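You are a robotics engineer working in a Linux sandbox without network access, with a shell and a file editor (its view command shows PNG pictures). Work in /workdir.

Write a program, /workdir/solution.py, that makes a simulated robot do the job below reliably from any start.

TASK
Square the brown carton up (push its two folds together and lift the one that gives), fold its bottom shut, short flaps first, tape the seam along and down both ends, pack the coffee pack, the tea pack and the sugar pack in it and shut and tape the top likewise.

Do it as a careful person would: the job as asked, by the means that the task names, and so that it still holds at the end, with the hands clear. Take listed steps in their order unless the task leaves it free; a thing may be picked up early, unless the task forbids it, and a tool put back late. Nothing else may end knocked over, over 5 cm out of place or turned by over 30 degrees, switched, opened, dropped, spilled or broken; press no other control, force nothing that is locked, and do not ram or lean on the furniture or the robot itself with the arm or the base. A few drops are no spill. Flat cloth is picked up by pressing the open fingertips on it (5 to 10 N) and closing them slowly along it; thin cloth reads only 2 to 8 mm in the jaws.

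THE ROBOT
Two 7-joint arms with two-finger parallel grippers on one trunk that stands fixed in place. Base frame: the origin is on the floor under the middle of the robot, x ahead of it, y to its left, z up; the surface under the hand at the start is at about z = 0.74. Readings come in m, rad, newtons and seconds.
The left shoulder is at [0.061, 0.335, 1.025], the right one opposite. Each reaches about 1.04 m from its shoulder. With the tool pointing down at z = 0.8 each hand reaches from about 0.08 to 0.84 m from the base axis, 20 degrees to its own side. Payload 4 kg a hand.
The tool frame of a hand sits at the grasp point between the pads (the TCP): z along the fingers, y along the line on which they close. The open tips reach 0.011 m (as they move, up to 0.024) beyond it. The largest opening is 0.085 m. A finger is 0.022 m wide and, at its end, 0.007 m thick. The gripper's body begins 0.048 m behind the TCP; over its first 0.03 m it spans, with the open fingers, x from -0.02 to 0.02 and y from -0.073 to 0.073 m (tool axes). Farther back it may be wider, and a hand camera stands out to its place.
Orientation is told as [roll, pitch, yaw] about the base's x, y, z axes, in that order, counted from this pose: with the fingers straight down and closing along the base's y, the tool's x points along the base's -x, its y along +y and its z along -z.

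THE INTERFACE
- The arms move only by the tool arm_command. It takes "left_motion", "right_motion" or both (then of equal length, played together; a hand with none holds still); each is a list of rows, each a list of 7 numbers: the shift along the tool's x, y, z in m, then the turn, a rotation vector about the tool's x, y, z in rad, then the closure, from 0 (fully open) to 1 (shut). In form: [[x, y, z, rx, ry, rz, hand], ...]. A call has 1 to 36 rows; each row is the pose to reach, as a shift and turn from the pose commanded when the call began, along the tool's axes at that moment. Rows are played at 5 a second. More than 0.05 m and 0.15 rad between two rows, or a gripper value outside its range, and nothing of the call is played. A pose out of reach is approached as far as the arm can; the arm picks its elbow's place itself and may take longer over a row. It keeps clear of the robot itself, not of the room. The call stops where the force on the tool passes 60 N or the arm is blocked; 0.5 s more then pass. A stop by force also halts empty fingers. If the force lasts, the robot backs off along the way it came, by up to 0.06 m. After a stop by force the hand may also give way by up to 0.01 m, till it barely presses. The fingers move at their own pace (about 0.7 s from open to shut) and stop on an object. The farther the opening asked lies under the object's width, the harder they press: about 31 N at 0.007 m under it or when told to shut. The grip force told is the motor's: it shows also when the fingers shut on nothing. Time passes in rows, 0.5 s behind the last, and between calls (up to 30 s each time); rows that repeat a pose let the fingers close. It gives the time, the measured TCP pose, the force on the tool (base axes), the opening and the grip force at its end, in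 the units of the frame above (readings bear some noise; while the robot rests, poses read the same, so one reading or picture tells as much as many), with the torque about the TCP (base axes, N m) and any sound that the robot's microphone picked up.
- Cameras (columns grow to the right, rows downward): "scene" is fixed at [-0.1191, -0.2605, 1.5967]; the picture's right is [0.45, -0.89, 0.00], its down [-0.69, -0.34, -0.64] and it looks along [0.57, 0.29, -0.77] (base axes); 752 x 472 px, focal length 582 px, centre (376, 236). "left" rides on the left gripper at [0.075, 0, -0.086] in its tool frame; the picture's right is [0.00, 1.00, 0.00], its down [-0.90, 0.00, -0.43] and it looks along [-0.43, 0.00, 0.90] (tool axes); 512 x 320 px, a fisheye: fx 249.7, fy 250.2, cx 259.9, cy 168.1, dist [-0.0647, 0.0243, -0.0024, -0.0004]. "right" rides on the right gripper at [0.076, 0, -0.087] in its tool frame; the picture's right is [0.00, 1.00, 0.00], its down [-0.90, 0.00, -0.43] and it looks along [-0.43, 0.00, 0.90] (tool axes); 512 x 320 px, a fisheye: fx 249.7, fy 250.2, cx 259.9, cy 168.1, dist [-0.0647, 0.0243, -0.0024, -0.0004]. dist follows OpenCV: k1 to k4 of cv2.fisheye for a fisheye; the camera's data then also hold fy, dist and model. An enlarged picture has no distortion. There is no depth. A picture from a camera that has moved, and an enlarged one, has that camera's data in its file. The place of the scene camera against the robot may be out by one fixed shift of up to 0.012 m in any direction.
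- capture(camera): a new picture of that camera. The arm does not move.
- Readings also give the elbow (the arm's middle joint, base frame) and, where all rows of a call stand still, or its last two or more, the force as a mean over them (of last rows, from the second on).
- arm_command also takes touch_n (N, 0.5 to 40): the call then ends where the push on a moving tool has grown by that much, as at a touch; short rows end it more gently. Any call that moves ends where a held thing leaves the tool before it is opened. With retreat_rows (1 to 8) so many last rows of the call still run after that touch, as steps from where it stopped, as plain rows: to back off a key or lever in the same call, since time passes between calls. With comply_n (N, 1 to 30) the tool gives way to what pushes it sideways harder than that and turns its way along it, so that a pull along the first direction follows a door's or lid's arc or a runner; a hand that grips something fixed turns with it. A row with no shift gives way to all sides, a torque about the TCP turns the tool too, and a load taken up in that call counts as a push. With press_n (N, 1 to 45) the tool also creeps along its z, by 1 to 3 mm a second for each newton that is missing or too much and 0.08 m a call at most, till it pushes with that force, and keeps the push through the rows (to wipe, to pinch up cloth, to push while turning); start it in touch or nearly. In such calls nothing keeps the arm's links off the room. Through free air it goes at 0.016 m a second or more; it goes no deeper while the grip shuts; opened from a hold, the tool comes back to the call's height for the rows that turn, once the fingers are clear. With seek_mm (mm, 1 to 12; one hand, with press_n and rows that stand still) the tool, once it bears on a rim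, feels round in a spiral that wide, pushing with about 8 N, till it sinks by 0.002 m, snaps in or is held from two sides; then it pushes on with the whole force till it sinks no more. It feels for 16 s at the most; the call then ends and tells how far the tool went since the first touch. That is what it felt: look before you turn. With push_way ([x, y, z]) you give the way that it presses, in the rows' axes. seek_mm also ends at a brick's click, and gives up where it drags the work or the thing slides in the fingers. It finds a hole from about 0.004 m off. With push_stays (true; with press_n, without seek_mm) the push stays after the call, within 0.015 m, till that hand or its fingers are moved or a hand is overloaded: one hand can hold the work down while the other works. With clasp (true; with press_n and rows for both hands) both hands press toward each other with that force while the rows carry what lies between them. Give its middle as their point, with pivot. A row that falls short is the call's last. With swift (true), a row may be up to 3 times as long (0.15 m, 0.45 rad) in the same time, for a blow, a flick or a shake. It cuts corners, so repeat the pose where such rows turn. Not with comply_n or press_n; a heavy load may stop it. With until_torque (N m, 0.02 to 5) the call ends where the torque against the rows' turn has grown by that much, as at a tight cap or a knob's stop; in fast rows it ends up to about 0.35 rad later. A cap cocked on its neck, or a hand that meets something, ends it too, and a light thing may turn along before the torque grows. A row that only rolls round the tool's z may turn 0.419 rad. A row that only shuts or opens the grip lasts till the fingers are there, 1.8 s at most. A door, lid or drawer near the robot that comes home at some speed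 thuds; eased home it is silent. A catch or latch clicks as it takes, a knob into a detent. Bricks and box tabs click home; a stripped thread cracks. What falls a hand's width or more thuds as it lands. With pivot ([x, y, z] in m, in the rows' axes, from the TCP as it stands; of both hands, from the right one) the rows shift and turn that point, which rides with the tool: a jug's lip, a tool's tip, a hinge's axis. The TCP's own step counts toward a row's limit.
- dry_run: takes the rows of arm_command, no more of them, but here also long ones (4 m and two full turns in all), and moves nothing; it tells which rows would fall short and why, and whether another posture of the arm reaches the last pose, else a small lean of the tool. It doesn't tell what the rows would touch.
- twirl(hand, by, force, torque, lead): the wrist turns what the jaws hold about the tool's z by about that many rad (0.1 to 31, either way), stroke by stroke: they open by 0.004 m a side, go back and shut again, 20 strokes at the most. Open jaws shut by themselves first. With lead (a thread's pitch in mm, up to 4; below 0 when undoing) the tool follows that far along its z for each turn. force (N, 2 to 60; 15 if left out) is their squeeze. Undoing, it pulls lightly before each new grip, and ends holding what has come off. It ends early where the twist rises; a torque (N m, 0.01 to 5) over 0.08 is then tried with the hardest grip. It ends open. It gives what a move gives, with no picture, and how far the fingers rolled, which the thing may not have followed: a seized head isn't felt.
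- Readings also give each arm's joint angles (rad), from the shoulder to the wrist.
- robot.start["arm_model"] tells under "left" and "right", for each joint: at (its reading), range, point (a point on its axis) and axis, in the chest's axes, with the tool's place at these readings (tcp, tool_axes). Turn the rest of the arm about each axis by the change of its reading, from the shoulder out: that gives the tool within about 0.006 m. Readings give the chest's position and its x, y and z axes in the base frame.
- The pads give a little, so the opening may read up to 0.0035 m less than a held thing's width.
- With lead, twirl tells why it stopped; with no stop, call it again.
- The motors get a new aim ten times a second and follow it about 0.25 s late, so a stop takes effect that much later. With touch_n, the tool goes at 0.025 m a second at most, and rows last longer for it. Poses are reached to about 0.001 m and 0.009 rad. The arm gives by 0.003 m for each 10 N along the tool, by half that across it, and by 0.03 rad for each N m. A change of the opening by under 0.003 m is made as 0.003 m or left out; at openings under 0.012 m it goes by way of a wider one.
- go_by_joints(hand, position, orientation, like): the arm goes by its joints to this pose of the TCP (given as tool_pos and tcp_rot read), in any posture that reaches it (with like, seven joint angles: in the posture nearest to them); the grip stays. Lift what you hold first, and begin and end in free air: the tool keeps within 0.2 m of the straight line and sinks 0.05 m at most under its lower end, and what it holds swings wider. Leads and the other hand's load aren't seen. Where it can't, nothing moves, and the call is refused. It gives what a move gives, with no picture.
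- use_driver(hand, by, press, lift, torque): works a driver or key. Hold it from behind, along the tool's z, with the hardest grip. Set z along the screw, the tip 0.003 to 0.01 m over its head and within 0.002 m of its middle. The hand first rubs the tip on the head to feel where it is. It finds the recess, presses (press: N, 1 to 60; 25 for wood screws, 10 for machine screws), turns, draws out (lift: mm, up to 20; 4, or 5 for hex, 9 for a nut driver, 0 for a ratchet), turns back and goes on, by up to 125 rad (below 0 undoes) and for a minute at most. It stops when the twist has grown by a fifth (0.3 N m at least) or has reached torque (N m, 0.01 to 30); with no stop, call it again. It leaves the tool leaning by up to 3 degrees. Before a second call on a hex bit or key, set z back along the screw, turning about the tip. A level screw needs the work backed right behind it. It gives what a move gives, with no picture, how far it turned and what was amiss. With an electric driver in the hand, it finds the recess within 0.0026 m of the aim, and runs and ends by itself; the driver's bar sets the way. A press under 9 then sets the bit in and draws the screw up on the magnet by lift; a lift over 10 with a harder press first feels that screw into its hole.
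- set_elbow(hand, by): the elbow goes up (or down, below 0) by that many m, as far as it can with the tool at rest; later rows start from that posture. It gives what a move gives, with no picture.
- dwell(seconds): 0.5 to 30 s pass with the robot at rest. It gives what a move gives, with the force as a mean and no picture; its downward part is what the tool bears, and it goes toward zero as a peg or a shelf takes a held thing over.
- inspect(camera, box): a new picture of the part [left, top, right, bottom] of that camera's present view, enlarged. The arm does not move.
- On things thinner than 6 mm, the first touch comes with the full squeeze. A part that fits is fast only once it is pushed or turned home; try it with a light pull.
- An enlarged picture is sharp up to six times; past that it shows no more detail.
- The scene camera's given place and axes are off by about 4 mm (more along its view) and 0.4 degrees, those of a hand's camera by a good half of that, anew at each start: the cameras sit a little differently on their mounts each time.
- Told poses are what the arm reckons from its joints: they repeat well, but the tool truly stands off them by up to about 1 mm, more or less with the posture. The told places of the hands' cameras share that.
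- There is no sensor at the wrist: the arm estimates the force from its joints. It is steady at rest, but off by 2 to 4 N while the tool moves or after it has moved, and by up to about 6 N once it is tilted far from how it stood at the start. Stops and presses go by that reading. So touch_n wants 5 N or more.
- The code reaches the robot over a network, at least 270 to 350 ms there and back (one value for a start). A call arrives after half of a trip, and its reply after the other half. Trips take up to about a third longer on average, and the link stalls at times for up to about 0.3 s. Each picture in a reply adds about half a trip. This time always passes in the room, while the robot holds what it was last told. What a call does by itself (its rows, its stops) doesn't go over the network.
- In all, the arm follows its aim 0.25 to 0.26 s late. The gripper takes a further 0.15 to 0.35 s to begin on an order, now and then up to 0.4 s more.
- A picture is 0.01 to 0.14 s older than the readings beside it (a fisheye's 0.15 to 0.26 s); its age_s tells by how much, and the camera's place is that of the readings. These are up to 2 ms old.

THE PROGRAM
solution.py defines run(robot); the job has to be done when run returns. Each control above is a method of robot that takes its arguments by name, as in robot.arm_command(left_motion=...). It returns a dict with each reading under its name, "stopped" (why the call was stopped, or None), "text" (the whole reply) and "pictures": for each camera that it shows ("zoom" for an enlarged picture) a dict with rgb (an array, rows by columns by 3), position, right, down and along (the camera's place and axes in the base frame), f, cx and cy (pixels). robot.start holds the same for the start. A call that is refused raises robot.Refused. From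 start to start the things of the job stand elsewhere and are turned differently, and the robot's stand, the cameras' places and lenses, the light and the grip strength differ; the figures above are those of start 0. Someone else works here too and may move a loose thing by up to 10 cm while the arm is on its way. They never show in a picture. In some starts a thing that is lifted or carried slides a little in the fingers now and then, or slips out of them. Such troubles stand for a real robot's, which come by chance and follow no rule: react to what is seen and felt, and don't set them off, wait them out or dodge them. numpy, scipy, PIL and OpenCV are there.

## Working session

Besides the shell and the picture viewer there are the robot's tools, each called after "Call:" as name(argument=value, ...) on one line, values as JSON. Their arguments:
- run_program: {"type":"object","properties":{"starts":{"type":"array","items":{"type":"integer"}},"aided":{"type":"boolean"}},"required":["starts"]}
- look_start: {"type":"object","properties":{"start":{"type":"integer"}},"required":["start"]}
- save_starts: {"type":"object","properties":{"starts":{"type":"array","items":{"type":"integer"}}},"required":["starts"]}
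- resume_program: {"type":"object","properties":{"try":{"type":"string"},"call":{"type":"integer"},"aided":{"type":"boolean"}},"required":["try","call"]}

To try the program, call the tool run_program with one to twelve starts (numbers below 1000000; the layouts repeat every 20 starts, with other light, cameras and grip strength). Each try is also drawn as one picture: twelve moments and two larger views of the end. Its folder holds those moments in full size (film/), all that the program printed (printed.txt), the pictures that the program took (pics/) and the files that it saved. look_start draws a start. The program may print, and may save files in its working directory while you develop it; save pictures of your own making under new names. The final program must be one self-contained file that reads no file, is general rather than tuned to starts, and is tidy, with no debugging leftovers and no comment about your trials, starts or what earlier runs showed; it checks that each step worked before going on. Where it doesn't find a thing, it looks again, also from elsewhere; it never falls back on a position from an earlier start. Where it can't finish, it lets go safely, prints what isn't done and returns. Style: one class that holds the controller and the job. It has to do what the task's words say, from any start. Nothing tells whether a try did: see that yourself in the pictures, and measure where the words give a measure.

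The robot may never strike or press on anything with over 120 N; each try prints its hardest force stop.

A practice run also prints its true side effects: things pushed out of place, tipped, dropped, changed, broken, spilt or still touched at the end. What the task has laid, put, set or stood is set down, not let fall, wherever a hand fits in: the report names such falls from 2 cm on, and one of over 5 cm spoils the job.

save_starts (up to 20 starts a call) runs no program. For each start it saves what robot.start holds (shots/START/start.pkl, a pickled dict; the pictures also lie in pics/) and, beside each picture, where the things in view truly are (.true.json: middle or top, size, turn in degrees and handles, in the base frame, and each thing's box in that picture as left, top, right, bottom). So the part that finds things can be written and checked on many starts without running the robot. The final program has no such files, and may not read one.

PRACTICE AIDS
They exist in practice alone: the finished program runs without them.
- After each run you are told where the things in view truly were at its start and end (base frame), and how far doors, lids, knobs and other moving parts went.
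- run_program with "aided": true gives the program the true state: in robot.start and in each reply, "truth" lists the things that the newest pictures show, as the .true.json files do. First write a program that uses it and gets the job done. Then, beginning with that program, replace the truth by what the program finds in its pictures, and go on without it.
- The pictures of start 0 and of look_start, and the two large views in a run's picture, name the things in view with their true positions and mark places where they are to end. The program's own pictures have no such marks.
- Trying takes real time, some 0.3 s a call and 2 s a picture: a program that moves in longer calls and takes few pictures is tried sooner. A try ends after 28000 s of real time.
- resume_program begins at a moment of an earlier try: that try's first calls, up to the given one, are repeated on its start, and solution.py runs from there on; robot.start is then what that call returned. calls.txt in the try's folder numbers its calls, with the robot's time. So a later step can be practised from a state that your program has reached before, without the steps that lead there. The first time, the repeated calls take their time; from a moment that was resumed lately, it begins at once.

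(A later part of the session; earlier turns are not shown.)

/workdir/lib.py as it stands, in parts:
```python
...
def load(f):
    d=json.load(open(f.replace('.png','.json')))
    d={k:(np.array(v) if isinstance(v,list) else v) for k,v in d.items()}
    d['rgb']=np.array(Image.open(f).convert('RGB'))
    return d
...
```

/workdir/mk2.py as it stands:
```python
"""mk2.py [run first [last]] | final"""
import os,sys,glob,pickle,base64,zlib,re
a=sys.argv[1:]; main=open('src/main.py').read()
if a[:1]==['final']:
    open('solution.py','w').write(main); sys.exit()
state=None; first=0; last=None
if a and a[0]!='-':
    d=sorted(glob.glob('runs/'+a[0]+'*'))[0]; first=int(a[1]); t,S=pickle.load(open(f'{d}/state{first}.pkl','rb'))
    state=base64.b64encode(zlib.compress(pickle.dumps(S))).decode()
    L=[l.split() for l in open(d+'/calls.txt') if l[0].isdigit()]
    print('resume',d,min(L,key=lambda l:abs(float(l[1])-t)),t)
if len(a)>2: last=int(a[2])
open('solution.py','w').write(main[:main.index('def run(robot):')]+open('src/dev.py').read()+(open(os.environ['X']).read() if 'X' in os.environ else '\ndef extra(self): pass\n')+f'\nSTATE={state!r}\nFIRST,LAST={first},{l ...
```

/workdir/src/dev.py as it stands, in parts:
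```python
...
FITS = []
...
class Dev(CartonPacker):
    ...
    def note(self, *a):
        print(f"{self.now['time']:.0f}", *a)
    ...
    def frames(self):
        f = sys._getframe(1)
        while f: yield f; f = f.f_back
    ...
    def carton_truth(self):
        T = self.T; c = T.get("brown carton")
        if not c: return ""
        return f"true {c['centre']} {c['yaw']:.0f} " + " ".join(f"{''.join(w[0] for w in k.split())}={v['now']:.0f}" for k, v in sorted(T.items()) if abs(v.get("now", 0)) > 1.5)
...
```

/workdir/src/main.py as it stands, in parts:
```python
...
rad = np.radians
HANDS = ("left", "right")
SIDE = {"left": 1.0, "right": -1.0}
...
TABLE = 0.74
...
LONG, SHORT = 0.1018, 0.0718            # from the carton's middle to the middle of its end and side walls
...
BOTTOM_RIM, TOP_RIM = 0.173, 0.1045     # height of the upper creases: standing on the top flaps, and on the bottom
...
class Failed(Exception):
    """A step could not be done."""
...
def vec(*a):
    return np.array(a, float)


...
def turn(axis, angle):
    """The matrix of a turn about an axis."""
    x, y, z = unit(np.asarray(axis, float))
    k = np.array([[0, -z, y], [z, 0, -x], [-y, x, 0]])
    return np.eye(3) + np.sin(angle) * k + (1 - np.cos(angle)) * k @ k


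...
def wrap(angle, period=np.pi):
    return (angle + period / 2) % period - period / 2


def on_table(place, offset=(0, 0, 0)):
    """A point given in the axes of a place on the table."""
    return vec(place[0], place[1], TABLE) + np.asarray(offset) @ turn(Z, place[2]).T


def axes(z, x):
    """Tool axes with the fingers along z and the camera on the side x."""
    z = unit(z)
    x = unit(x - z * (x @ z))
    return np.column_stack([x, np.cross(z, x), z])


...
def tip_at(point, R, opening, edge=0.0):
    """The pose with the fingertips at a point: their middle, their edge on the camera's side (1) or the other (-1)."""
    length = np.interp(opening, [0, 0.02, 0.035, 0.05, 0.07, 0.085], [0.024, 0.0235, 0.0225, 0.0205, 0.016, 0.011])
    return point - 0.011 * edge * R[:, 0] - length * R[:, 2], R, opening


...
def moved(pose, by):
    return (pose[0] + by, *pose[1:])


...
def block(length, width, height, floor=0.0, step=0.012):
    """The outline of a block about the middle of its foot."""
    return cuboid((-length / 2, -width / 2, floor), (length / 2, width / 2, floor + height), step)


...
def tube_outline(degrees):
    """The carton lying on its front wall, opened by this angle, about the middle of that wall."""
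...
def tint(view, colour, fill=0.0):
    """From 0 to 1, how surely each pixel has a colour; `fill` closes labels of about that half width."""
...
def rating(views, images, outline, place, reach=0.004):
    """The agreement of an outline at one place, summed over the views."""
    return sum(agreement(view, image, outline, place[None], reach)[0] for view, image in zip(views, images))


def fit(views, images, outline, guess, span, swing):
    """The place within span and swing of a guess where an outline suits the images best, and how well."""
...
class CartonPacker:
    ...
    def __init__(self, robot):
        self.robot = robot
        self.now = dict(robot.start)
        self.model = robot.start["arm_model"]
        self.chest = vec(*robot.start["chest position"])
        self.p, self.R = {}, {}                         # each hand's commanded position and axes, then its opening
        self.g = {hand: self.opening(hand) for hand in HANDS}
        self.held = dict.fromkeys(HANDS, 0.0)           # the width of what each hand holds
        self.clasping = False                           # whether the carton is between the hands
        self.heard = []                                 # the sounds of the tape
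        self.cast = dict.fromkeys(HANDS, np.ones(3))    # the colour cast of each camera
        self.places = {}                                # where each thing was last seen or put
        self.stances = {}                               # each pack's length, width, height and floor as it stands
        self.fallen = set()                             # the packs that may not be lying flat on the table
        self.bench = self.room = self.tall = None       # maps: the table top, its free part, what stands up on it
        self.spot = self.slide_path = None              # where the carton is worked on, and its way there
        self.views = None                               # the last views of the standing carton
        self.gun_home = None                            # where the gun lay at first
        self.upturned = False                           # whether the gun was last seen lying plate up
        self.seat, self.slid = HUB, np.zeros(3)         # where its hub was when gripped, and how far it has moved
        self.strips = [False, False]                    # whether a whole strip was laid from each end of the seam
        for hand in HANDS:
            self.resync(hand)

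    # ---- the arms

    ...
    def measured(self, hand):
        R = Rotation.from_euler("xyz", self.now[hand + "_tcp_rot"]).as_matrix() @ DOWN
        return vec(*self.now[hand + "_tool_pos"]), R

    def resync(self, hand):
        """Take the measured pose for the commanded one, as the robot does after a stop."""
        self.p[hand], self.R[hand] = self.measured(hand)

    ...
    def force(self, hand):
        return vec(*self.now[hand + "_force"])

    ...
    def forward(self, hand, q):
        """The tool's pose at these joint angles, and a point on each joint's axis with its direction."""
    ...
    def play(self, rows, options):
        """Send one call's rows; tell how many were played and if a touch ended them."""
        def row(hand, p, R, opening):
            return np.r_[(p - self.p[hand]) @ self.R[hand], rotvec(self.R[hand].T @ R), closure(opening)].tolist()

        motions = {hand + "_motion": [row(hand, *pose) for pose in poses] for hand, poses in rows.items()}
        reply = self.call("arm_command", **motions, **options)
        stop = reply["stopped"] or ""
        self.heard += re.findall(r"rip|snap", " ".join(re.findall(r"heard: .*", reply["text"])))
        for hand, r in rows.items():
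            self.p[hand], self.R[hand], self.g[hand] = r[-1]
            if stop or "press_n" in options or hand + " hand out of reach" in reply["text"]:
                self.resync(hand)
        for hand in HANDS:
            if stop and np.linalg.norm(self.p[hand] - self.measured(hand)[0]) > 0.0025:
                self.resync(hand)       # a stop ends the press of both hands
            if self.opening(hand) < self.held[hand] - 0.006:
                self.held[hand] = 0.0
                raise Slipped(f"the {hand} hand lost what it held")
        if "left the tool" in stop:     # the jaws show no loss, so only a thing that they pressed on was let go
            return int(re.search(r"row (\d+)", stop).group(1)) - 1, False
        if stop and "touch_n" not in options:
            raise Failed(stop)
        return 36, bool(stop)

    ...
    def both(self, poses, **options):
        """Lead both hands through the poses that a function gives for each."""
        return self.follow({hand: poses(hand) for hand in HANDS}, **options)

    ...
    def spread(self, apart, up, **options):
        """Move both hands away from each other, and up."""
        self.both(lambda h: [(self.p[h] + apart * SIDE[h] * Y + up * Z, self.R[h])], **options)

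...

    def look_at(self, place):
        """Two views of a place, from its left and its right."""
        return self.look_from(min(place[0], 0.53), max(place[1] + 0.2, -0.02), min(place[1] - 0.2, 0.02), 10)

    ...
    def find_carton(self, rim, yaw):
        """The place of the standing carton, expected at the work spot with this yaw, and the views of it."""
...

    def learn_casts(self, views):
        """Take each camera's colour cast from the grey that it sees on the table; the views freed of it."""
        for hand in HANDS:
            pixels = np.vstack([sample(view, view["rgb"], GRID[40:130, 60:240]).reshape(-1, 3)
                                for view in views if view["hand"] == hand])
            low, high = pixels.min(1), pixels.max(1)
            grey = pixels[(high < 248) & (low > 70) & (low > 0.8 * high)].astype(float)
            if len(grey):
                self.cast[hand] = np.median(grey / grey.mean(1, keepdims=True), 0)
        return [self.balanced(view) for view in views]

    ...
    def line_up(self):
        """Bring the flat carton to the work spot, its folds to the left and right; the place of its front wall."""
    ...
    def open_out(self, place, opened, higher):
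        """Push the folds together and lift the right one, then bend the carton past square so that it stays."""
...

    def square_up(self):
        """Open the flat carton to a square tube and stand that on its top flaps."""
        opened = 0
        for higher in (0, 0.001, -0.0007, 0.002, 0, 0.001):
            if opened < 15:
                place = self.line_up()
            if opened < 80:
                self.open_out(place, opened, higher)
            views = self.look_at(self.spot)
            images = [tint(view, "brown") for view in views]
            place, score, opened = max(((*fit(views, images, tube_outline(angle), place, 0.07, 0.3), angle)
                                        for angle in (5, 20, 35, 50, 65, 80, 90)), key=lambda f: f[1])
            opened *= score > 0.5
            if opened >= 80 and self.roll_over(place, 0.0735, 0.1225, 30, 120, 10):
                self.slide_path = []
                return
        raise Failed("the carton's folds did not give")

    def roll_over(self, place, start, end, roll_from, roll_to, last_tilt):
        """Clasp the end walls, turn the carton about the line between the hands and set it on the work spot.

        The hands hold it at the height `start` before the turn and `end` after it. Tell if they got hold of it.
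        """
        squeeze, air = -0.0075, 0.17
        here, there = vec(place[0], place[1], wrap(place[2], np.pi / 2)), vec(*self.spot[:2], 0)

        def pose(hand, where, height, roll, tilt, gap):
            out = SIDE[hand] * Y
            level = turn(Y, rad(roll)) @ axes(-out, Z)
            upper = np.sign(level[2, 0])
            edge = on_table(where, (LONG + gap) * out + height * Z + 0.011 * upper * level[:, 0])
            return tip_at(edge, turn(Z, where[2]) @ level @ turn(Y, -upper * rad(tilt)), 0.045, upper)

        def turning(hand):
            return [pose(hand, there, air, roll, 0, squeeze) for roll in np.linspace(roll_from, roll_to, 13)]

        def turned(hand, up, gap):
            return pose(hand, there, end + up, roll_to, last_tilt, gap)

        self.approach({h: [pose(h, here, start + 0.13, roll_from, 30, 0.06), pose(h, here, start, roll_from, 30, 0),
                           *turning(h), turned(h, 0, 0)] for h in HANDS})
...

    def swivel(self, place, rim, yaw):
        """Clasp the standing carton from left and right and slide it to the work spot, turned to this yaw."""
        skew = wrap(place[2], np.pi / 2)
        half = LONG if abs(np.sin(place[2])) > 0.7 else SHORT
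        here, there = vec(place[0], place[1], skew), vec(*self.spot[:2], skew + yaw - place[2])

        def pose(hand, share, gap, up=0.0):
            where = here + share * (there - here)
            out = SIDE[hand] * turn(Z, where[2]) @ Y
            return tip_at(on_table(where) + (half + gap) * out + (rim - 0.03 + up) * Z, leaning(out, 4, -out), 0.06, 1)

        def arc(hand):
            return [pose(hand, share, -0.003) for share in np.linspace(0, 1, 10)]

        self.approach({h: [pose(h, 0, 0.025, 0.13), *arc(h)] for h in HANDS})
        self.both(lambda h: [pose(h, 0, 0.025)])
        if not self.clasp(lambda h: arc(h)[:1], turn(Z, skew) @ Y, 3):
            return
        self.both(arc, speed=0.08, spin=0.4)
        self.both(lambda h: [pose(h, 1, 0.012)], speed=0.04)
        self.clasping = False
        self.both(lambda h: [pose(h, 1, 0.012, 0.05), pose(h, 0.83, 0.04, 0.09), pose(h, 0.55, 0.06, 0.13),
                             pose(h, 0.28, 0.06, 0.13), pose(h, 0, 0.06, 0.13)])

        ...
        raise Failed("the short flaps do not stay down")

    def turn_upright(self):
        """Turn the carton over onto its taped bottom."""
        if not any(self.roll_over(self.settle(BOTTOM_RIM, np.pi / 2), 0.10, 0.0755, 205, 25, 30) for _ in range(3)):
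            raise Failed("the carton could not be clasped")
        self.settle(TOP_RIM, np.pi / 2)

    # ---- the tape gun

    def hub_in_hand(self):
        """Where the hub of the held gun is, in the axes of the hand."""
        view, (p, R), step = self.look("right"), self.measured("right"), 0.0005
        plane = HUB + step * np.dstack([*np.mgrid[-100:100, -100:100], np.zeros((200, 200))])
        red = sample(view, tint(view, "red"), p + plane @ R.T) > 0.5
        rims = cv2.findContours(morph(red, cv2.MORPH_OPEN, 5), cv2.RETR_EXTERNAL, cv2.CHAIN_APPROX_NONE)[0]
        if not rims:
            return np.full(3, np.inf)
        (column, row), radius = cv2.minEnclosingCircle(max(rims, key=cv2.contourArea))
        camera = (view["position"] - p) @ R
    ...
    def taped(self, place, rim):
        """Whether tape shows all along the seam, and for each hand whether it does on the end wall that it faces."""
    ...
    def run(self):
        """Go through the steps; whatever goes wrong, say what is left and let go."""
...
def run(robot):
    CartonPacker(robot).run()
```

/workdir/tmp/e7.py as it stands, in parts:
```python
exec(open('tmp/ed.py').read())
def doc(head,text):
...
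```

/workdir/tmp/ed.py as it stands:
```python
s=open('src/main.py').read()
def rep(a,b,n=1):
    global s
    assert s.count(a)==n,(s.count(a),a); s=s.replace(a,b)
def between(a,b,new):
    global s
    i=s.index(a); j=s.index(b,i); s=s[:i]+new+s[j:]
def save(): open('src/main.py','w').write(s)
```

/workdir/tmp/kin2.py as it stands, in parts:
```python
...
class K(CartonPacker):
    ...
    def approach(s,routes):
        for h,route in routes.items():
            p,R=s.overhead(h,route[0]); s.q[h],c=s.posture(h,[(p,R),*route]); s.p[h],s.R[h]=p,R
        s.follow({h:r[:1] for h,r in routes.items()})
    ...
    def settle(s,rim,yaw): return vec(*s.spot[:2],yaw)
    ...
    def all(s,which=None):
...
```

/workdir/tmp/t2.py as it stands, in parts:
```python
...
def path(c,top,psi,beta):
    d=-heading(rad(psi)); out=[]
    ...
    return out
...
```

Call:
resume_program(try="064_start210", call=64, aided=true)

```text
start 210: the program ran to its end; ended at 306 s after 68 calls; force stops 0; side effects: none; picture: runs/066_start210/film.png
truly, at the start (base frame, m): brown carton middle [0.411, -0.113, 0.742], turned -87.0 degrees; coffee pack middle [0.395, 0.167, 0.76], turned 95.0 degrees; brown carton inside top [0.366, -0.115, 0.813], turned -87.0 degrees; tea pack middle [0.556, 0.083, 0.759], turned 105.0 degrees; sugar pack middle [0.683, 0.17, 0.756], turned 131.0 degrees; brown carton back top flap middle [0.504, -0.248, 0.751], turned to 0.0 degrees (shut 90.0, open 0.0); brown carton right top flap middle [0.502, -0.278, 0.744], turned to -0.0 degrees (shut 90.0, open 0.0); brown carton back wall middle [0.418, -0.253, 0.751], turned to 178.0 degrees (shut 90.0, open 0.0); brown carton front top flap middle [0.497, -0.108, 0.742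], turned to 0.0 degrees (shut 90.0, open 0.0); brown carton right wall middle [0.419, -0.283, 0.744], turned to 2.0 degrees (shut 90.0, open 0.0); brown carton left top flap middle [0.491, -0.078, 0.748], turned to 0.0 degrees (shut 90.0, open 0.0); brown carton left wall middle [0.409, -0.083, 0.748], turned to 2.0 degrees (shut 90.0, open 0.0); brown carton back bottom flap middle [0.332, -0.257, 0.751], turned to 0.0 degrees (shut 90.0, open 0.0); carton leaflet middle [0.783, -0.196, 0.873], turned -81.0 degrees; brown carton right bottom flap middle [0.337, -0.287, 0.744], turned to -0.0 degrees (shut 90.0, open 0.0); brown carton front bottom flap middle [0.324, -0.117, 0.742], turned to 0.0 degrees (shut 90.0, open 0.0)
truly, at the end (base frame, m): brown carton middle [0.457, -0.145, 0.742], turned -91.0 degrees; coffee pack middle [0.395, 0.167, 0.76], turned 95.0 degrees; tea pack middle [0.556, 0.083, 0.759], turned 105.0 degrees; sugar pack middle [0.683, 0.17, 0.756], turned 131.0 degrees; brown carton back wall middle [0.456, -0.155, 0.885], turned to 94.2 degrees (shut 90.0, open 0.0); brown carton back top flap middle [0.543, -0.157, 0.885], turned to 0.0 degrees (shut 90.0, open 0.0); brown carton back bottom flap middle [0.37, -0.152, 0.885], turned to 0.0 degrees (shut 90.0, open 0.0); brown carton left wall middle [0.459, -0.048, 0.814], turned to 85.8 degrees (shut 90.0, open 0.0); brown carton right wall middle [0.454, -0.251, 0.813], turned to 85.8 degrees (shut 90.0, open 0.0); brown carton left bottom flap middle [0.377, -0.046, 0.814], turned to 0.0 degrees (shut 90.0, open 0.0); brown carton right top flap middle [0.536, -0.253, 0.813], turned to -0.0 degrees (shut 90.0, open 0.0); brown carton left top flap middle [0.542, -0.05, 0.814],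 turned to 0.0 degrees (shut 90.0, open 0.0); brown carton right bottom flap middle [0.372, -0.249, 0.813], turned to -0.0 degrees (shut 90.0, open 0.0); brown carton front top flap middle [0.543, -0.147, 0.742], turned to 0.2 degrees (shut 90.0, open 0.0); brown carton front bottom flap middle [0.37, -0.142, 0.742], turned to 0.1 degrees (shut 90.0, open 0.0); red tape gun middle [0.619, -0.525, 0.769], turned 6.0 degrees
truly, parts that move: brown carton back top flap turns from 90 (shut) to 0 (open) degrees: 0 at the start, 0 to 0 on the way, 0 at the end; brown carton right top flap turns from 90 (shut) to 0 (open) degrees: -0 at the start, -0 to -0 on the way, -0 at the end; brown carton back wall turns from 90 (shut) to 0 (open) degrees: 178 at the start, 90.4 to 178 on the way, 94.2 at the end; brown carton front top flap turns from 90 (shut) to 0 (open) degrees: 0 at the start, 0 to 0.2 on the way, 0.2 at the end; brown carton right wall turns from 90 (shut) to 0 (open) degrees: 2 at the start, 2 to 89.6 on the way, 85.8 at the end; brown carton left top flap turns from 90 (shut) to 0 (open) degrees: 0 at the start, 0 to 0 on the way, 0 at the end; brown carton left wall turns from 90 (shut) to 0 (open) degrees: 2 at the start, 2 to 89.7 on the way, 85.8 at the end; brown carton back bottom flap turns from 90 (shut) to 0 (open) degrees: 0 at the start, 0 to 0 on the way, 0 at the end
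all done
```

```bash
cd /workdir; grep -E "##" runs/066_start210/log.txt | sed 's/np.float64//g; s/, /,/g' | cut -c1-330
```

```text
204 ## clasp [('l',(15.9),[-0.21,0.1,0.05],0.0464,3.3),('r',(-19.1),[0.94,0.32,-0.08],0.0456,4.3)]
206 ## raw plain stopped in row 7 (left hand): the held thing left the tool; the commanded pose is now the measured one ["left joints allow a turn about the tool's z of: [2.793,-5.236]","right joints allow a turn about the tool's z of: [5.585,-2.443]",'stopped in row 7 (left hand): the held thing left the tool; the commanded pos
206 ##   l[0.4591,-0.0136,0.8241] F[-0.3,-2.6,-1.0] w0.044 r[0.4538,-0.2795,0.8245] F[4.5,-1.7,-0.9] w0.0444
207 ## plain [('l',(-2.6),[-0.14,-0.2,0.06],0.044,0.0),('r',(-1.7),[0.93,0.06,0.1],0.0444,0.1)]
215 ## clasp [('l',(15.6),[-0.24,0.4,0.07],0.0452,2.4),('r',(-19.1),[0.69,0.35,-0.18],0.0456,2.5)]
218 ## raw plain None ["left joints allow a turn about the tool's z of: [2.793,-5.061]","right joints allow a turn about the tool's z of: [5.585,-2.618]"]
218 ##   l[0.4622,-0.0193,0.8234] F[-2.3,14.8,0.6] w0.0452 r[0.4548,-0.2735,0.8233] F[1.4,-18.0,-1.2] w0.0456
219 ## plain [('l',(14.8),[-0.12,0.28,0.09],0.0452,3.4),('r',(-18.0),[0.62,0.17,-0.15],0.0456,3.4)]
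227 ## clasp [('l',(13.2),[-0.17,0.12,-0.02],0.0452,2.8),('r',(-16.6),[1.22,0.07,-0.21],0.0452,2.0)]
231 ## raw clasp None ["left joints allow a turn about the tool's z of: [2.793,-5.061]","right joints allow a turn about the tool's z of: [5.585,-2.618]"]
231 ##   l[0.4641,-0.0197,0.8242] F[0.9,15.8,1.1] w0.0456 r[0.456,-0.2737,0.8235] F[3.9,-20.0,0.7] w0.0456
232 ## clasp [('l',(15.8),[-0.19,0.12,0.14],0.0456,3.7),('r',(-20.0),[0.89,0.04,-0.08],0.0456,3.2)]
241 ## clasp [('l',(14.7),[-0.31,0.26,0.09],0.0452,2.7),('r',(-19.3),[0.8,0.19,-0.13],0.0452,3.1)]
244 ## raw clasp None ["left joints allow a turn about the tool's z of: [2.793,-5.061]","right joints allow a turn about the tool's z of: [5.585,-2.618]"]
244 ##   l[0.463,-0.02,0.824] F[-0.5,15.1,1.0] w0.0456 r[0.4561,-0.2739,0.8241] F[3.8,-19.4,2.7] w0.0456
245 ## clasp [('l',(15.1),[-0.28,0.26,0.14],0.0456,3.5),('r',(-19.3),[0.71,0.05,-0.1],0.0456,3.8)]
254 ## clasp [('l',(14.6),[-0.4,0.06,-0.0],0.0452,2.1),('r',(-20.5),[0.9,0.26,-0.18],0.0452,2.7)]
258 ## raw stays None ['left_still pressing with: 18','right_still pressing with: 18',"left joints allow a turn about the tool's z of: [2.793,-5.061]","right joints allow a turn about the tool's z of: [5.585,-2.618]"]
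258 ##   l[0.464,-0.0198,0.824] F[0.3,14.7,0.9] w0.0464 r[0.4561,-0.2734,0.8239] F[4.0,-20.5,2.4] w0.0464
259 ## stays [('l',(16.1),[-0.14,0.25,-0.11],0.0456,3.8),('r',(-20.0),[0.99,0.2,-0.21],0.0468,4.0)]
268 ## clasp [('l',(14.6),[-0.38,0.25,-0.06],0.0456,3.4),('r',(-19.7),[0.72,0.04,-0.07],0.0452,3.6)]
271 ## raw stays None ['left_still pressing with: 18','right_still pressing with: 18',"left joints allow a turn about the tool's z of: [2.793,-5.061]","right joints allow a turn about the tool's z of: [5.585,-2.618]"]
271 ##   l[0.4633,-0.0197,0.8231] F[-0.3,15.7,0.8] w0.0456 r[0.4557,-0.2738,0.8238] F[3.8,-20.8,2.9] w0.0456
273 ## stays [('l',(16.8),[-0.27,0.33,-0.03],0.046,3.9),('r',(-19.9),[0.75,-0.22,-0.12],0.0456,4.4)]
281 ## clasp [('l',(15.2),[-0.26,0.35,0.06],0.0452,2.5),('r',(-18.9),[0.78,0.08,-0.03],0.0452,2.5)]
286 ## raw press None ["left joints allow a turn about the tool's z of: [2.793,-5.061]","right joints allow a turn about the tool's z of: [5.585,-2.618]"]
286 ##   l[0.4603,-0.0238,0.8195] F[-0.9,18.5,1.1] w0.0464 r[0.4559,-0.2769,0.8232] F[3.0,-20.9,-1.7] w0.0464
287 ## press [('l',(18.6),[-0.18,0.2,0.19],0.0464,4.7),('r',(-20.9),[0.83,0.1,0.12],0.0464,4.9)]
297 ## clasp [('l',(14.2),[-0.17,0.39,-0.05],0.046,3.0),('r',(-18.7),[0.84,0.1,-0.12],0.0452,3.4)]
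300 ## raw press None ["left joints allow a turn about the tool's z of: [2.793,-5.061]","right joints allow a turn about the tool's z of: [5.585,-2.618]"]
300 ##   l[0.4609,-0.0238,0.822] F[-0.7,17.5,3.6] w0.0464 r[0.4547,-0.2769,0.8238] F[2.1,-19.7,0.9] w0.0464
301 ## press [('l',(17.4),[-0.22,0.19,-0.15],0.0464,4.3),('r',(-19.8),[0.88,-0.05,-0.1],0.0468,5.2)]
```

```bash
cd /workdir; grep -l "roll_over.*reach" runs/0[4-6]*/log.txt; grep -h "roll_over.*reach" runs/0[56]*/log.txt | cut -c1-260 | head; cat > tmp/k1.py <<'E'
import sys,glob,pickle,time,re
sys.path.insert(0,'.')
exec(open('src/main.py').read())
from multiprocessing import Pool
import lib
def bal(v,cast):
    rgb=cv2.GaussianBlur(v['rgb'].astype(np.float32),(0,0),0.6)+2
    return dict(v,colour=(rgb/(255*cast)).astype(np.float32))
def pairs(run):
    S=pickle.load(open(run+'/shots.pkl','rb')); log=open(run+'/log.txt').read().split('\n')
    steps=[(float(l.split()[0]),int(l.split()[3])) for l in log if '== step' in l]
    spot=pickle.load(open(sorted(glob.glob(run+'/state*.pkl'))[-1],'rb'))[1].get('spot')
    out=[]
    for a,b in zip(S,S[1:]):
        if a['view']['hand']=='left' and b['view']['hand']=='right' and 'look_at' in a['who'] and 'look_at' in b['who']:
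            step=max([k for t,k in steps if t<=a['time']-0.5],default=-1)
            out.append((step,a['who'],[bal(s['view'],s['cast']) for s in (a,b)]))
    return spot,out
def rate(views,outline,guess):
    images=[tint(v,'brown') for v in views]
    place,score=fit(views,images,outline,guess,0.07,0.3)
    return round(float(rating(views,images,outline,place)),2),round(float(score),2),np.round(place-guess,3).tolist()
def job(run):
    try: spot,P=pairs(run)
    except Exception as e: return []
    if spot is None: return []
    g=vec(*spot[:2],0); R=[]
    pick=lambda step,k:[p for p in P if p[0]==step][k][2] if len([p for p in P if p[0]==step])>(k>0) else None
    tube=[p[2] for p in P if p[0]==2 and 'line_up' not in p[1]]
    for tag,v in (('lying',tube[-1] if tube else None),('standing',pick(3,0))):
        if v is None: continue
        r={a:rate(v,tube_outline(a),g) for a in (5,20,35,50,65,80,90)}
        best=max(r,key=lambda a:r[a][0]); bm=max(r,key=lambda a:r[a][1])
        R.append((tag,run[5:],r[best][0],rate(v,block(2*SHORT,2*LONG,0.243),g)[0],best,bm))
    for tag,v in (('taped',pick(5,0)),('upright',pick(5,-1))):
        if v is None: continue
        R.append((tag,run[5:],rate(v,block(0.175,2*LONG,2*SHORT),g)[0],rate(v,block(2*SHORT,2*LONG,0.175),g)[0],0,0))
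    return R
if __name__=='__main__':
    R=sum(Pool(4).map(job,sorted(glob.glob('runs/05[26-8]_*')+glob.glob('runs/06[12]_*'))),[])
    np.set_printoptions(precision=2,suppress=True)
    for tag in ('lying','standing','taped','upright'):
        A=np.array([r[2:] for r in R if r[0]==tag]); print(tag,len(A),'lying score',np.percentile(A[:,0],[0,10,50,90,100]),'standing score',np.percentile(A[:,1],[0,10,50,90,100]),'diff',np.percentile(A[:,1]-A[:,0],[0,10,50,90,100]))
        if tag=='lying': print(np.unique(A[:,2],return_counts=True),np.unique(A[:,3],return_counts=True))
    d='runs/063_start210/pics/'
    for a,b in (('085_left','086_right'),('108_left','109_right')):
        v=[bal(lib.load(d+n+'.png'),np.ones(3)) for n in (a,b)]; g=vec(0.45,-0.143,0)
        print({a:rate(v,tube_outline(a),g) for a in (50,65,80,90)},rate(v,block(2*SHORT,2*LONG,0.243),g))
E
time python3 tmp/k1.py
```

```text
lying 61 lying score [0.92 1.02 1.17 1.33 1.52] standing score [0.32 0.37 0.47 0.54 0.58] diff [-1.09 -0.88 -0.7  -0.51 -0.47]
(array([90.]), array([61])) (array([80., 90.]), array([ 2, 59]))
standing 61 lying score [0.28 0.34 0.43 0.52 0.58] standing score [0.98 1.16 1.32 1.44 1.52] diff [0.6  0.73 0.86 1.07 1.15]
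taped 59 lying score [0.4  0.51 0.59 0.61 0.63] standing score [1.26 1.43 1.61 1.74 1.85] diff [0.73 0.89 1.02 1.16 1.23]
upright 59 lying score [0.4  0.52 0.57 0.62 0.65] standing score [1.07 1.25 1.43 1.62 1.8 ] diff [0.53 0.7  0.85 1.05 1.2 ]
{50: (0.64, 0.33, [0.024, 0.05, -0.033]), 65: (0.47, 0.36, [0.01, 0.046, -0.011]), 80: (0.74, 0.45, [0.011, 0.028, -0.045]), 90: (1.08, 0.64, [0.005, 0.007, -0.025])} (0.56, 0.31, [-0.044, 0.006, 0.003])
{50: (0.52, 0.38, [-0.019, 0.014, -0.063]), 65: (0.6, 0.33, [-0.028, 0.027, -0.034]), 80: (0.72, 0.49, [-0.033, 0.01, -0.018]), 90: (0.53, 0.4, [-0.034, 0.014, -0.063])} (0.28, 0.18, [-0.048, 0.017, -0.035])
real	0m40.993s
user	1m14.341s
sys	0m4.713s
```

```bash
cd /workdir; cat > tmp/e.py <<'E'
exec(open('tmp/ed.py').read())
rep('''            if stop or "press_n" in options or hand + " hand out of reach" in reply["text"]:
''','''            if stop or "push_way" in options or hand + " hand out of reach" in reply["text"]:
''')
rep('''    def learn_casts(self, views):
''','''    def carton_shape(self, outlines, guess):
        """Look at the work spot; the key of the outline that suits the carton best, or 0 if none does, and its place."""
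        views = self.look_at(self.spot)
        images = [tint(view, "brown") for view in views]
        places = {key: fit(views, images, outline, guess, 0.07, 0.3)[0] for key, outline in outlines.items()}
        scores = {key: rating(views, images, outlines[key], place) for key, place in places.items()}
        best = max(scores, key=scores.get)
        return best if scores[best] > 0.7 else 0, places[best]

    def learn_casts(self, views):
''')
between('    def square_up(self):','    def swivel(self','''    def square_up(self):
        """Open the flat carton to a square tube and stand that on its top flaps."""
        outlines = {degrees: tube_outline(degrees) for degrees in range(5, 101, 5)}
        outlines["standing"] = block(2 * SHORT, 2 * LONG, 0.243)
        shape = 0
        for higher in 2 * (0, 0.001, -0.0007, 0.002, 0):
            if shape < 15:
                place = self.line_up()
            if shape < 80:
                self.open_out(place, shape, higher)
            else:
                self.roll_over(place, 0.0735, 0.1225, 30, 120, 10)
            shape, place = self.carton_shape(outlines, place)
            if shape == "standing":
                self.slide_path = []
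                return
        raise Failed("the carton could not be opened and stood up")

    def roll_over(self, place, start, end, roll_from, roll_to, last_tilt):
        """Clasp the end walls, turn the carton about the line between the hands and set it on the work spot.

        The hands hold it at the height `start` before the turn and `end` after it. They part if it gets away.
        """
        squeeze, air = -0.0075, 0.17
        here, there = vec(place[0], place[1], wrap(place[2], np.pi / 2)), vec(*self.spot[:2], 0)

        def pose(hand, where, height, roll, tilt, gap=squeeze):
            out = SIDE[hand] * Y
            level = turn(Y, rad(roll)) @ axes(-out, Z)
            upper = np.sign(level[2, 0])
            edge = on_table(where, (LONG + gap) * out + height * Z + 0.011 * upper * level[:, 0])
            return tip_at(edge, turn(Z, where[2]) @ level @ turn(Y, -upper * rad(tilt)), 0.045, upper)

        def unturned(hand, up=0.0, gap=squeeze):
            return pose(hand, here, start + up, roll_from, 30, gap)

        def turned(hand, up=0.0, gap=squeeze):
            return pose(hand, there, end + up, roll_to, last_tilt, gap)

        def lifting(hand):
            return [unturned(hand, 0.04), pose(hand, here, air, roll_from, 15), pose(hand, there, air, roll_from, 0)]

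        def turning(hand):
            return [pose(hand, there, air, roll, 0) for roll in np.linspace(roll_from, roll_to, 13)]

        def lowering(hand):
            return [pose(hand, there, air, roll_to, last_tilt / 2), turned(hand, 0.02), turned(hand, 0.007), turned(hand)]

        self.approach({h: [unturned(h, 0.13, 0.06), unturned(h), *turning(h), turned(h)] for h in HANDS})
        self.both(lambda h: [unturned(h, 0, 0.025)])
        if self.clasp(lambda h: [unturned(h)], Y, 8, speed=0.04) and all(
                self.clasp(leg, Y, 4, speed=0.1, spin=spin, clasp=True, press_n=18)
                for leg, spin in ((lifting, 0.4), (turning, 0.5), (lowering, 0.4))):
            self.both(lambda h: [turned(h, 0, 0.01)], speed=0.04)
            self.clasping = False
            self.both(lambda h: [turned(h, 0, 0.04), turned(h, 0.15, 0.05)])

    def clasp(self, poses, line, least, **options):
        """Lead both hands through poses; tell if each then presses on the carton along a line, else part them."""
        self.both(poses, **options)
        self.clasping = (self.force("left") - self.force("right")) @ line > 2 * least
        if not self.clasping:
            self.both(lambda h: [moved(self.measured(h), 0.03 * SIDE[h] * line)], speed=0.04)
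        return self.clasping

''')
rep('''turn(Z, skew) @ Y, 3):''','''turn(Z, skew) @ Y, 3, speed=0.04):''')
between('    def turn_upright(self):','    # ---- the tape gun','''    def turn_upright(self):
        """Turn the carton over till it stands with no tape on top; one that gets away onto its side is turned on."""
        outlines = {"standing": block(2 * SHORT, 2 * LONG, 0.175), "lying": block(0.175, 2 * LONG, 2 * SHORT)}
        shape = place = None
        for _ in range(4):
            if shape == "lying":
                self.roll_over(place - 0.012 * X, 0.0735, 0.0755, 45, -45, 20)
            else:
                self.roll_over(self.settle(BOTTOM_RIM, np.pi / 2), 0.10, 0.0755, 205, 25, 30)
            shape, place = self.carton_shape(outlines, vec(*self.spot[:2], 0))
            if shape != "lying":
                place, self.views = self.find_carton(TOP_RIM, np.pi / 2)
                if not self.taped(place, BOTTOM_RIM)[0]:
                    return
        raise Failed("the carton could not be turned over")

''')
save()
E
python3 tmp/e.py; python3 tmp/lint.py 120; cat tmp/kin2.py | head -70
```

```text
unused __init__
store only []
no doc: [('vec', 1), ('unit', 1), ('rotvec', 1), ('heading', 1), ('wrap', 1), ('moved', 1), ('closure', 1), ('morph', 1), ('run', 1), ('__init__', 22), ('call', 3), ('measured', 2), ('opening', 1), ('force', 1), ('move', 1), ('shift', 1), ('jaws', 1), ('release', 2), ('stand_aside', 1), ('look', 1), ('in_carton', 1), ('gun_at_home', 2), ('steps', 9)]
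long Counter({120: 2}) 1510
602 121         """Look at the work spot; the key of the outline that suits the carton best, or 0 if none does, and its place."""
1053 122             return [pose(hand, there, air, roll_to, last_tilt / 2), turned(hand, 0.02), turned(hand, 0.007), turned(hand)]
"""kinematic harness: follows the program's poses with my IK and reports misses / joint margins per function"""
import sys,glob,pickle,numpy as np,collections
sys.path.insert(0,'src')
import main
from main import *
S0=pickle.load(open('runs/061_start169/state3.pkl','rb'))[1]
class K(CartonPacker):
    def __init__(s, spot, gun):
        s.__dict__.update(pickle.loads(pickle.dumps(S0))); s.spot=vec(*spot,TABLE); s.gun_home=vec(*gun); s.places['gun']=s.gun_home
        s.q={}; s.log=collections.defaultdict(lambda:[0,9,0]); s.tag=''
        s.now={'right_grip_force':30,'left_force':[0,0,10],'right_force':[0,0,-4],'right_gripper_width':0.022,'left_gripper_width':0.05}
        for h in HANDS: s.q[h]=s.posture(h,[(s.p[h],s.R[h])])[0]
    def approach(s,routes):
        for h,route in routes.items():
            p,R=s.overhead(h,route[0]); s.q[h],c=s.posture(h,[(p,R),*route]); s.p[h],s.R[h]=p,R
        s.follow({h:r[:1] for h,r in routes.items()})
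    def play(s,rows,options):
        for h,r in rows.items():
            low,high=np.array(s.model[h]['range']).T
            for p,R,g in r[::-2][::-1]:
                s.q[h],miss=s.inverse(h,(p,R),s.q[h],8); m=np.minimum(s.q[h]-low,high-s.q[h]); L=s.log[s.tag+h[0]]
                L[0]=max(L[0],miss)
                if m.min()<L[1]: L[1]=m.min(); L[2]=m.argmin()+1
            s.p[h],s.R[h],s.g[h]=r[-1]
        s.heard+=['rip']*3
        return 36,False
    def move(s,h,*poses,**o):
        if 'touch_n' in o and s.tag in('open',): 
            super().move(h,(poses[-1][0]+0.0074*Z,*poses[-1][1:])); return True
        return super().move(h,*poses,**o)
    def call(s,c,**a): return {}
    def clasp(s,poses,line,least): s.both(poses); return True
    def settle(s,rim,yaw): return vec(*s.spot[:2],yaw)
    def look(s,h): return None
    def look_closely(s,h,n): return True
    def hub_in_hand(s): return HUB.copy()
    def grip(s,h,w): return True
    def all(s,which=None):
        c=lambda yaw: vec(*s.spot[:2],yaw)
        def berths():
            s.places['carton']=c(np.pi/2)
            for n in PACKS:
                s.places[n]=vec(s.spot[0],s.spot[1]+0.25,0.5); r=s.pack_route(n,*s.berth(n)); s.approach({'left':r}); s.move('left',*r)
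        J=dict(open=lambda:s.open_out(c(0),0,0),roll=lambda:s.roll_over(c(0),0.0735,0.1225,30,120,10),
          short=lambda:(s.fold_short(c(np.pi/2),BOTTOM_RIM,158),s.fold_short(c(np.pi/2),TOP_RIM,108)),
          swivel=lambda:[(s.quarter_turn(c(np.pi/2),r),s.quarter_turn(c(0),r)) for r in (BOTTOM_RIM,TOP_RIM)],
          long=lambda:(s.fold_long(c(0),BOTTOM_RIM,False),s.fold_long(c(0),TOP_RIM,True)),
          tape=lambda:(s.tape(BOTTOM_RIM,0,0),s.tape(TOP_RIM,0,0)),
          flip=lambda:s.roll_over(c(np.pi/2),0.10,0.0755,205,25,30),berth=berths,look=lambda:s.look_at(s.spot))
        for s.tag,f in J.items():
            if which is None or s.tag in which: f()
        return ' '.join(f"{k}:{v[0]*1e3:.0f}/{v[1]:.2f}q{v[2]}" for k,v in s.log.items() if v[0]>0.0015 or v[1]<0.12)
if __name__=='__main__':
    from multiprocessing import Pool
    def f(a):
        return f"{a[0]} {a[1]}  "+K(a[0],a[1]).all(a[2] if len(a)>2 else None)
    cases=eval(sys.argv[1])
    with Pool() as P:
        for l in P.imap(f,cases): print(l,flush=True)
```

```bash
cd /workdir; cat > tmp/e.py <<'E'
exec(open('tmp/ed.py').read())
rep('''Look at the work spot; the key of the outline that suits the carton best, or 0 if none does, and its place.''','''Look at the work spot; the key of the outline that suits the carton best (0 if none does) and its place.''')
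rep('''turned(hand, 0.02), turned(hand, 0.007), turned(hand)]''','''turned(hand, 0.02)]''')
between('''        if self.clasp(lambda h: [unturned(h)], Y, 8''','''            self.both(lambda h: [turned(h, 0, 0.01)]''','''        legs = (lifting, 0.1, 0.4), (turning, 0.2, 0.5), (lowering, 0.1, 0.4), (lambda h: [turned(h)], 0.04, 0.4)
        if self.clasp(lambda h: [unturned(h)], Y, 8, speed=0.04) and all(
                self.clasp(leg, Y, 4, speed=speed, spin=spin, clasp=True, press_n=18) for leg, speed, spin in legs):
''')
rep('''            self.both(lambda h: [moved(self.measured(h), 0.03 * SIDE[h] * line)], speed=0.04)
''','''            for hand in HANDS:
                self.resync(hand)
            self.spread(0.03, 0, speed=0.04)
''')
save()
E
python3 tmp/e.py; python3 tmp/lint.py 120 | tail -2; sed -i 's/def clasp(s,poses,line,least): s.both(poses)/def clasp(s,poses,line,least,**o): s.both(poses)/' tmp/kin2.py; cat > tmp/k2.py <<'E'
import sys; sys.argv=sys.argv[:1]
src=open('tmp/kin2.py').read(); exec(src[:src.index("if __name__")])
from multiprocessing import Pool
def f(a):
    spot,(r0,r1,t)=a; k=K(spot,(0.5,-0.5,0)); k.tag='x'
    low=[9]
    play=k.play
    def play2(rows,o):
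        r=play(rows,o)
        for h in rows:
            pts=k.forward(h,k.q[h])[2]; low[0]=min(low[0],pts[3:,2].min()-TABLE)
        return r
    k.play=play2
    k.roll_over(vec(spot[0]-0.06,spot[1],0),0.0735,0.0755,r0,r1,t)
    return f"{spot} {r0,r1,t} low {low[0]:.3f} "+' '.join(f"{n}:{v[0]*1e3:.0f}/{v[1]:.2f}q{v[2]}" for n,v in k.log.items())
with Pool(4) as P:
    for l in P.imap(f,[(s,r) for s in ((0.39,-0.15),(0.45,-0.14),(0.45,0.02),(0.52,0.0)) for r in ((45,-45,20),(45,-45,30),(225,135,20),(30,-60,30),(60,-30,20))]): print(l)
E
python3 tmp/k2.py
```

```text
no doc: [('vec', 1), ('unit', 1), ('rotvec', 1), ('heading', 1), ('wrap', 1), ('moved', 1), ('closure', 1), ('morph', 1), ('run', 1), ('__init__', 22), ('call', 3), ('measured', 2), ('opening', 1), ('force', 1), ('move', 1), ('shift', 1), ('jaws', 1), ('release', 2), ('stand_aside', 1), ('look', 1), ('in_carton', 1), ('gun_at_home', 2), ('steps', 9)]
long Counter() 1512
(0.39, -0.15) (45, -45, 20) low 0.040 xl:499/0.00q7 xr:0/0.21q7
(0.39, -0.15) (45, -45, 30) low 0.094 xl:289/0.00q7 xr:0/0.21q7
(0.39, -0.15) (225, 135, 20) low 0.115 xl:0/0.03q4 xr:0/0.34q6
(0.39, -0.15) (30, -60, 30) low 0.110 xl:125/0.00q4 xr:0/0.20q4
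(0.39, -0.15) (60, -30, 20) low 0.075 xl:267/0.00q7 xr:0/0.21q7
(0.45, -0.14) (45, -45, 20) low 0.115 xl:6/0.00q7 xr:0/0.17q7
(0.45, -0.14) (45, -45, 30) low 0.132 xl:6/0.00q7 xr:0/0.17q7
(0.45, -0.14) (225, 135, 20) low 0.115 xl:0/0.22q4 xr:0/0.32q6
(0.45, -0.14) (30, -60, 30) low 0.117 xl:5/0.00q4 xr:0/0.17q7
(0.45, -0.14) (60, -30, 20) low 0.094 xl:156/0.00q7 xr:0/0.17q7
(0.45, 0.02) (45, -45, 20) low 0.115 xl:0/0.07q7 xr:4/0.00q7
(0.45, 0.02) (45, -45, 30) low 0.132 xl:0/0.07q7 xr:5/0.00q7
(0.45, 0.02) (225, 135, 20) low 0.115 xl:0/0.32q4 xr:0/0.28q4
(0.45, 0.02) (30, -60, 30) low 0.117 xl:0/0.08q7 xr:2/0.00q7
(0.45, 0.02) (60, -30, 20) low 0.115 xl:0/0.07q7 xr:5/0.00q7
(0.52, 0.0) (45, -45, 20) low 0.115 xl:0/0.02q7 xr:0/0.02q7
(0.52, 0.0) (45, -45, 30) low 0.132 xl:0/0.02q7 xr:0/0.02q7
(0.52, 0.0) (225, 135, 20) low 0.115 xl:0/0.46q6 xr:0/0.46q6
(0.52, 0.0) (30, -60, 30) low 0.117 xl:0/0.02q7 xr:0/0.02q7
(0.52, 0.0) (60, -30, 20) low 0.115 xl:0/0.01q7 xr:0/0.02q7
```

```bash
cd /workdir; sed -i 's/0.0735, 0.0755, 45, -45, 20)/0.0735, 0.0755, 225, 135, 20)/' src/main.py; cat > tmp/x_drop.py <<'E'

def extra(self): pass
_clasp = Dev.clasp
def clasp(self, poses, line, least, **o):
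    if getattr(poses, "__name__", "") == "turning":
        if not hasattr(self, "plan"):
            rng = np.random.default_rng(int(self.robot.start["pictures"]["scene"]["rgb"].sum()))
            self.plan = {2: int(rng.choice([0, 4, 6, 8])), 5: int(rng.choice([0, 3, 5, 6, 7, 9]))}
        k = self.plan.pop(2 if any(f.f_code.co_name == "square_up" for f in self.frames()) else 5, None)
        if k is not None:
            print("The test lets go at", k, "of 12")
            if k: self.both(lambda h: poses(h)[:k + 1], **o)
            self.both(lambda h: [moved(poses(h)[k], 0.025 * SIDE[h] * Y)] * 8, speed=0.1)
            self.both(lambda h: [moved(poses(h)[k], 0.025 * SIDE[h] * Y)] * 2, speed=0.1)
            return _clasp(self, lambda h: [moved(poses(h)[k], 0.025 * SIDE[h] * Y)], line, least, speed=0.1)
    return _clasp(self, poses, line, least, **o)
Dev.clasp = clasp
E
python3 - <<'E'
s=open('src/dev.py').read()
if 'def carton_shape' not in s:
    s=s.replace('''    def look_at(self, place):''','''    def carton_shape(self, *a):
        FITS.clear(); r = super().carton_shape(*a); self.note("shape", r[0], np.round(r[1], 3).tolist(), max(FITS), self.carton_truth()); return r
    def look_at(self, place):''')
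    open('src/dev.py','w').write(s)
E
X=tmp/x_drop.py python3 mk2.py - 0 6
```

```text
(no output)
```

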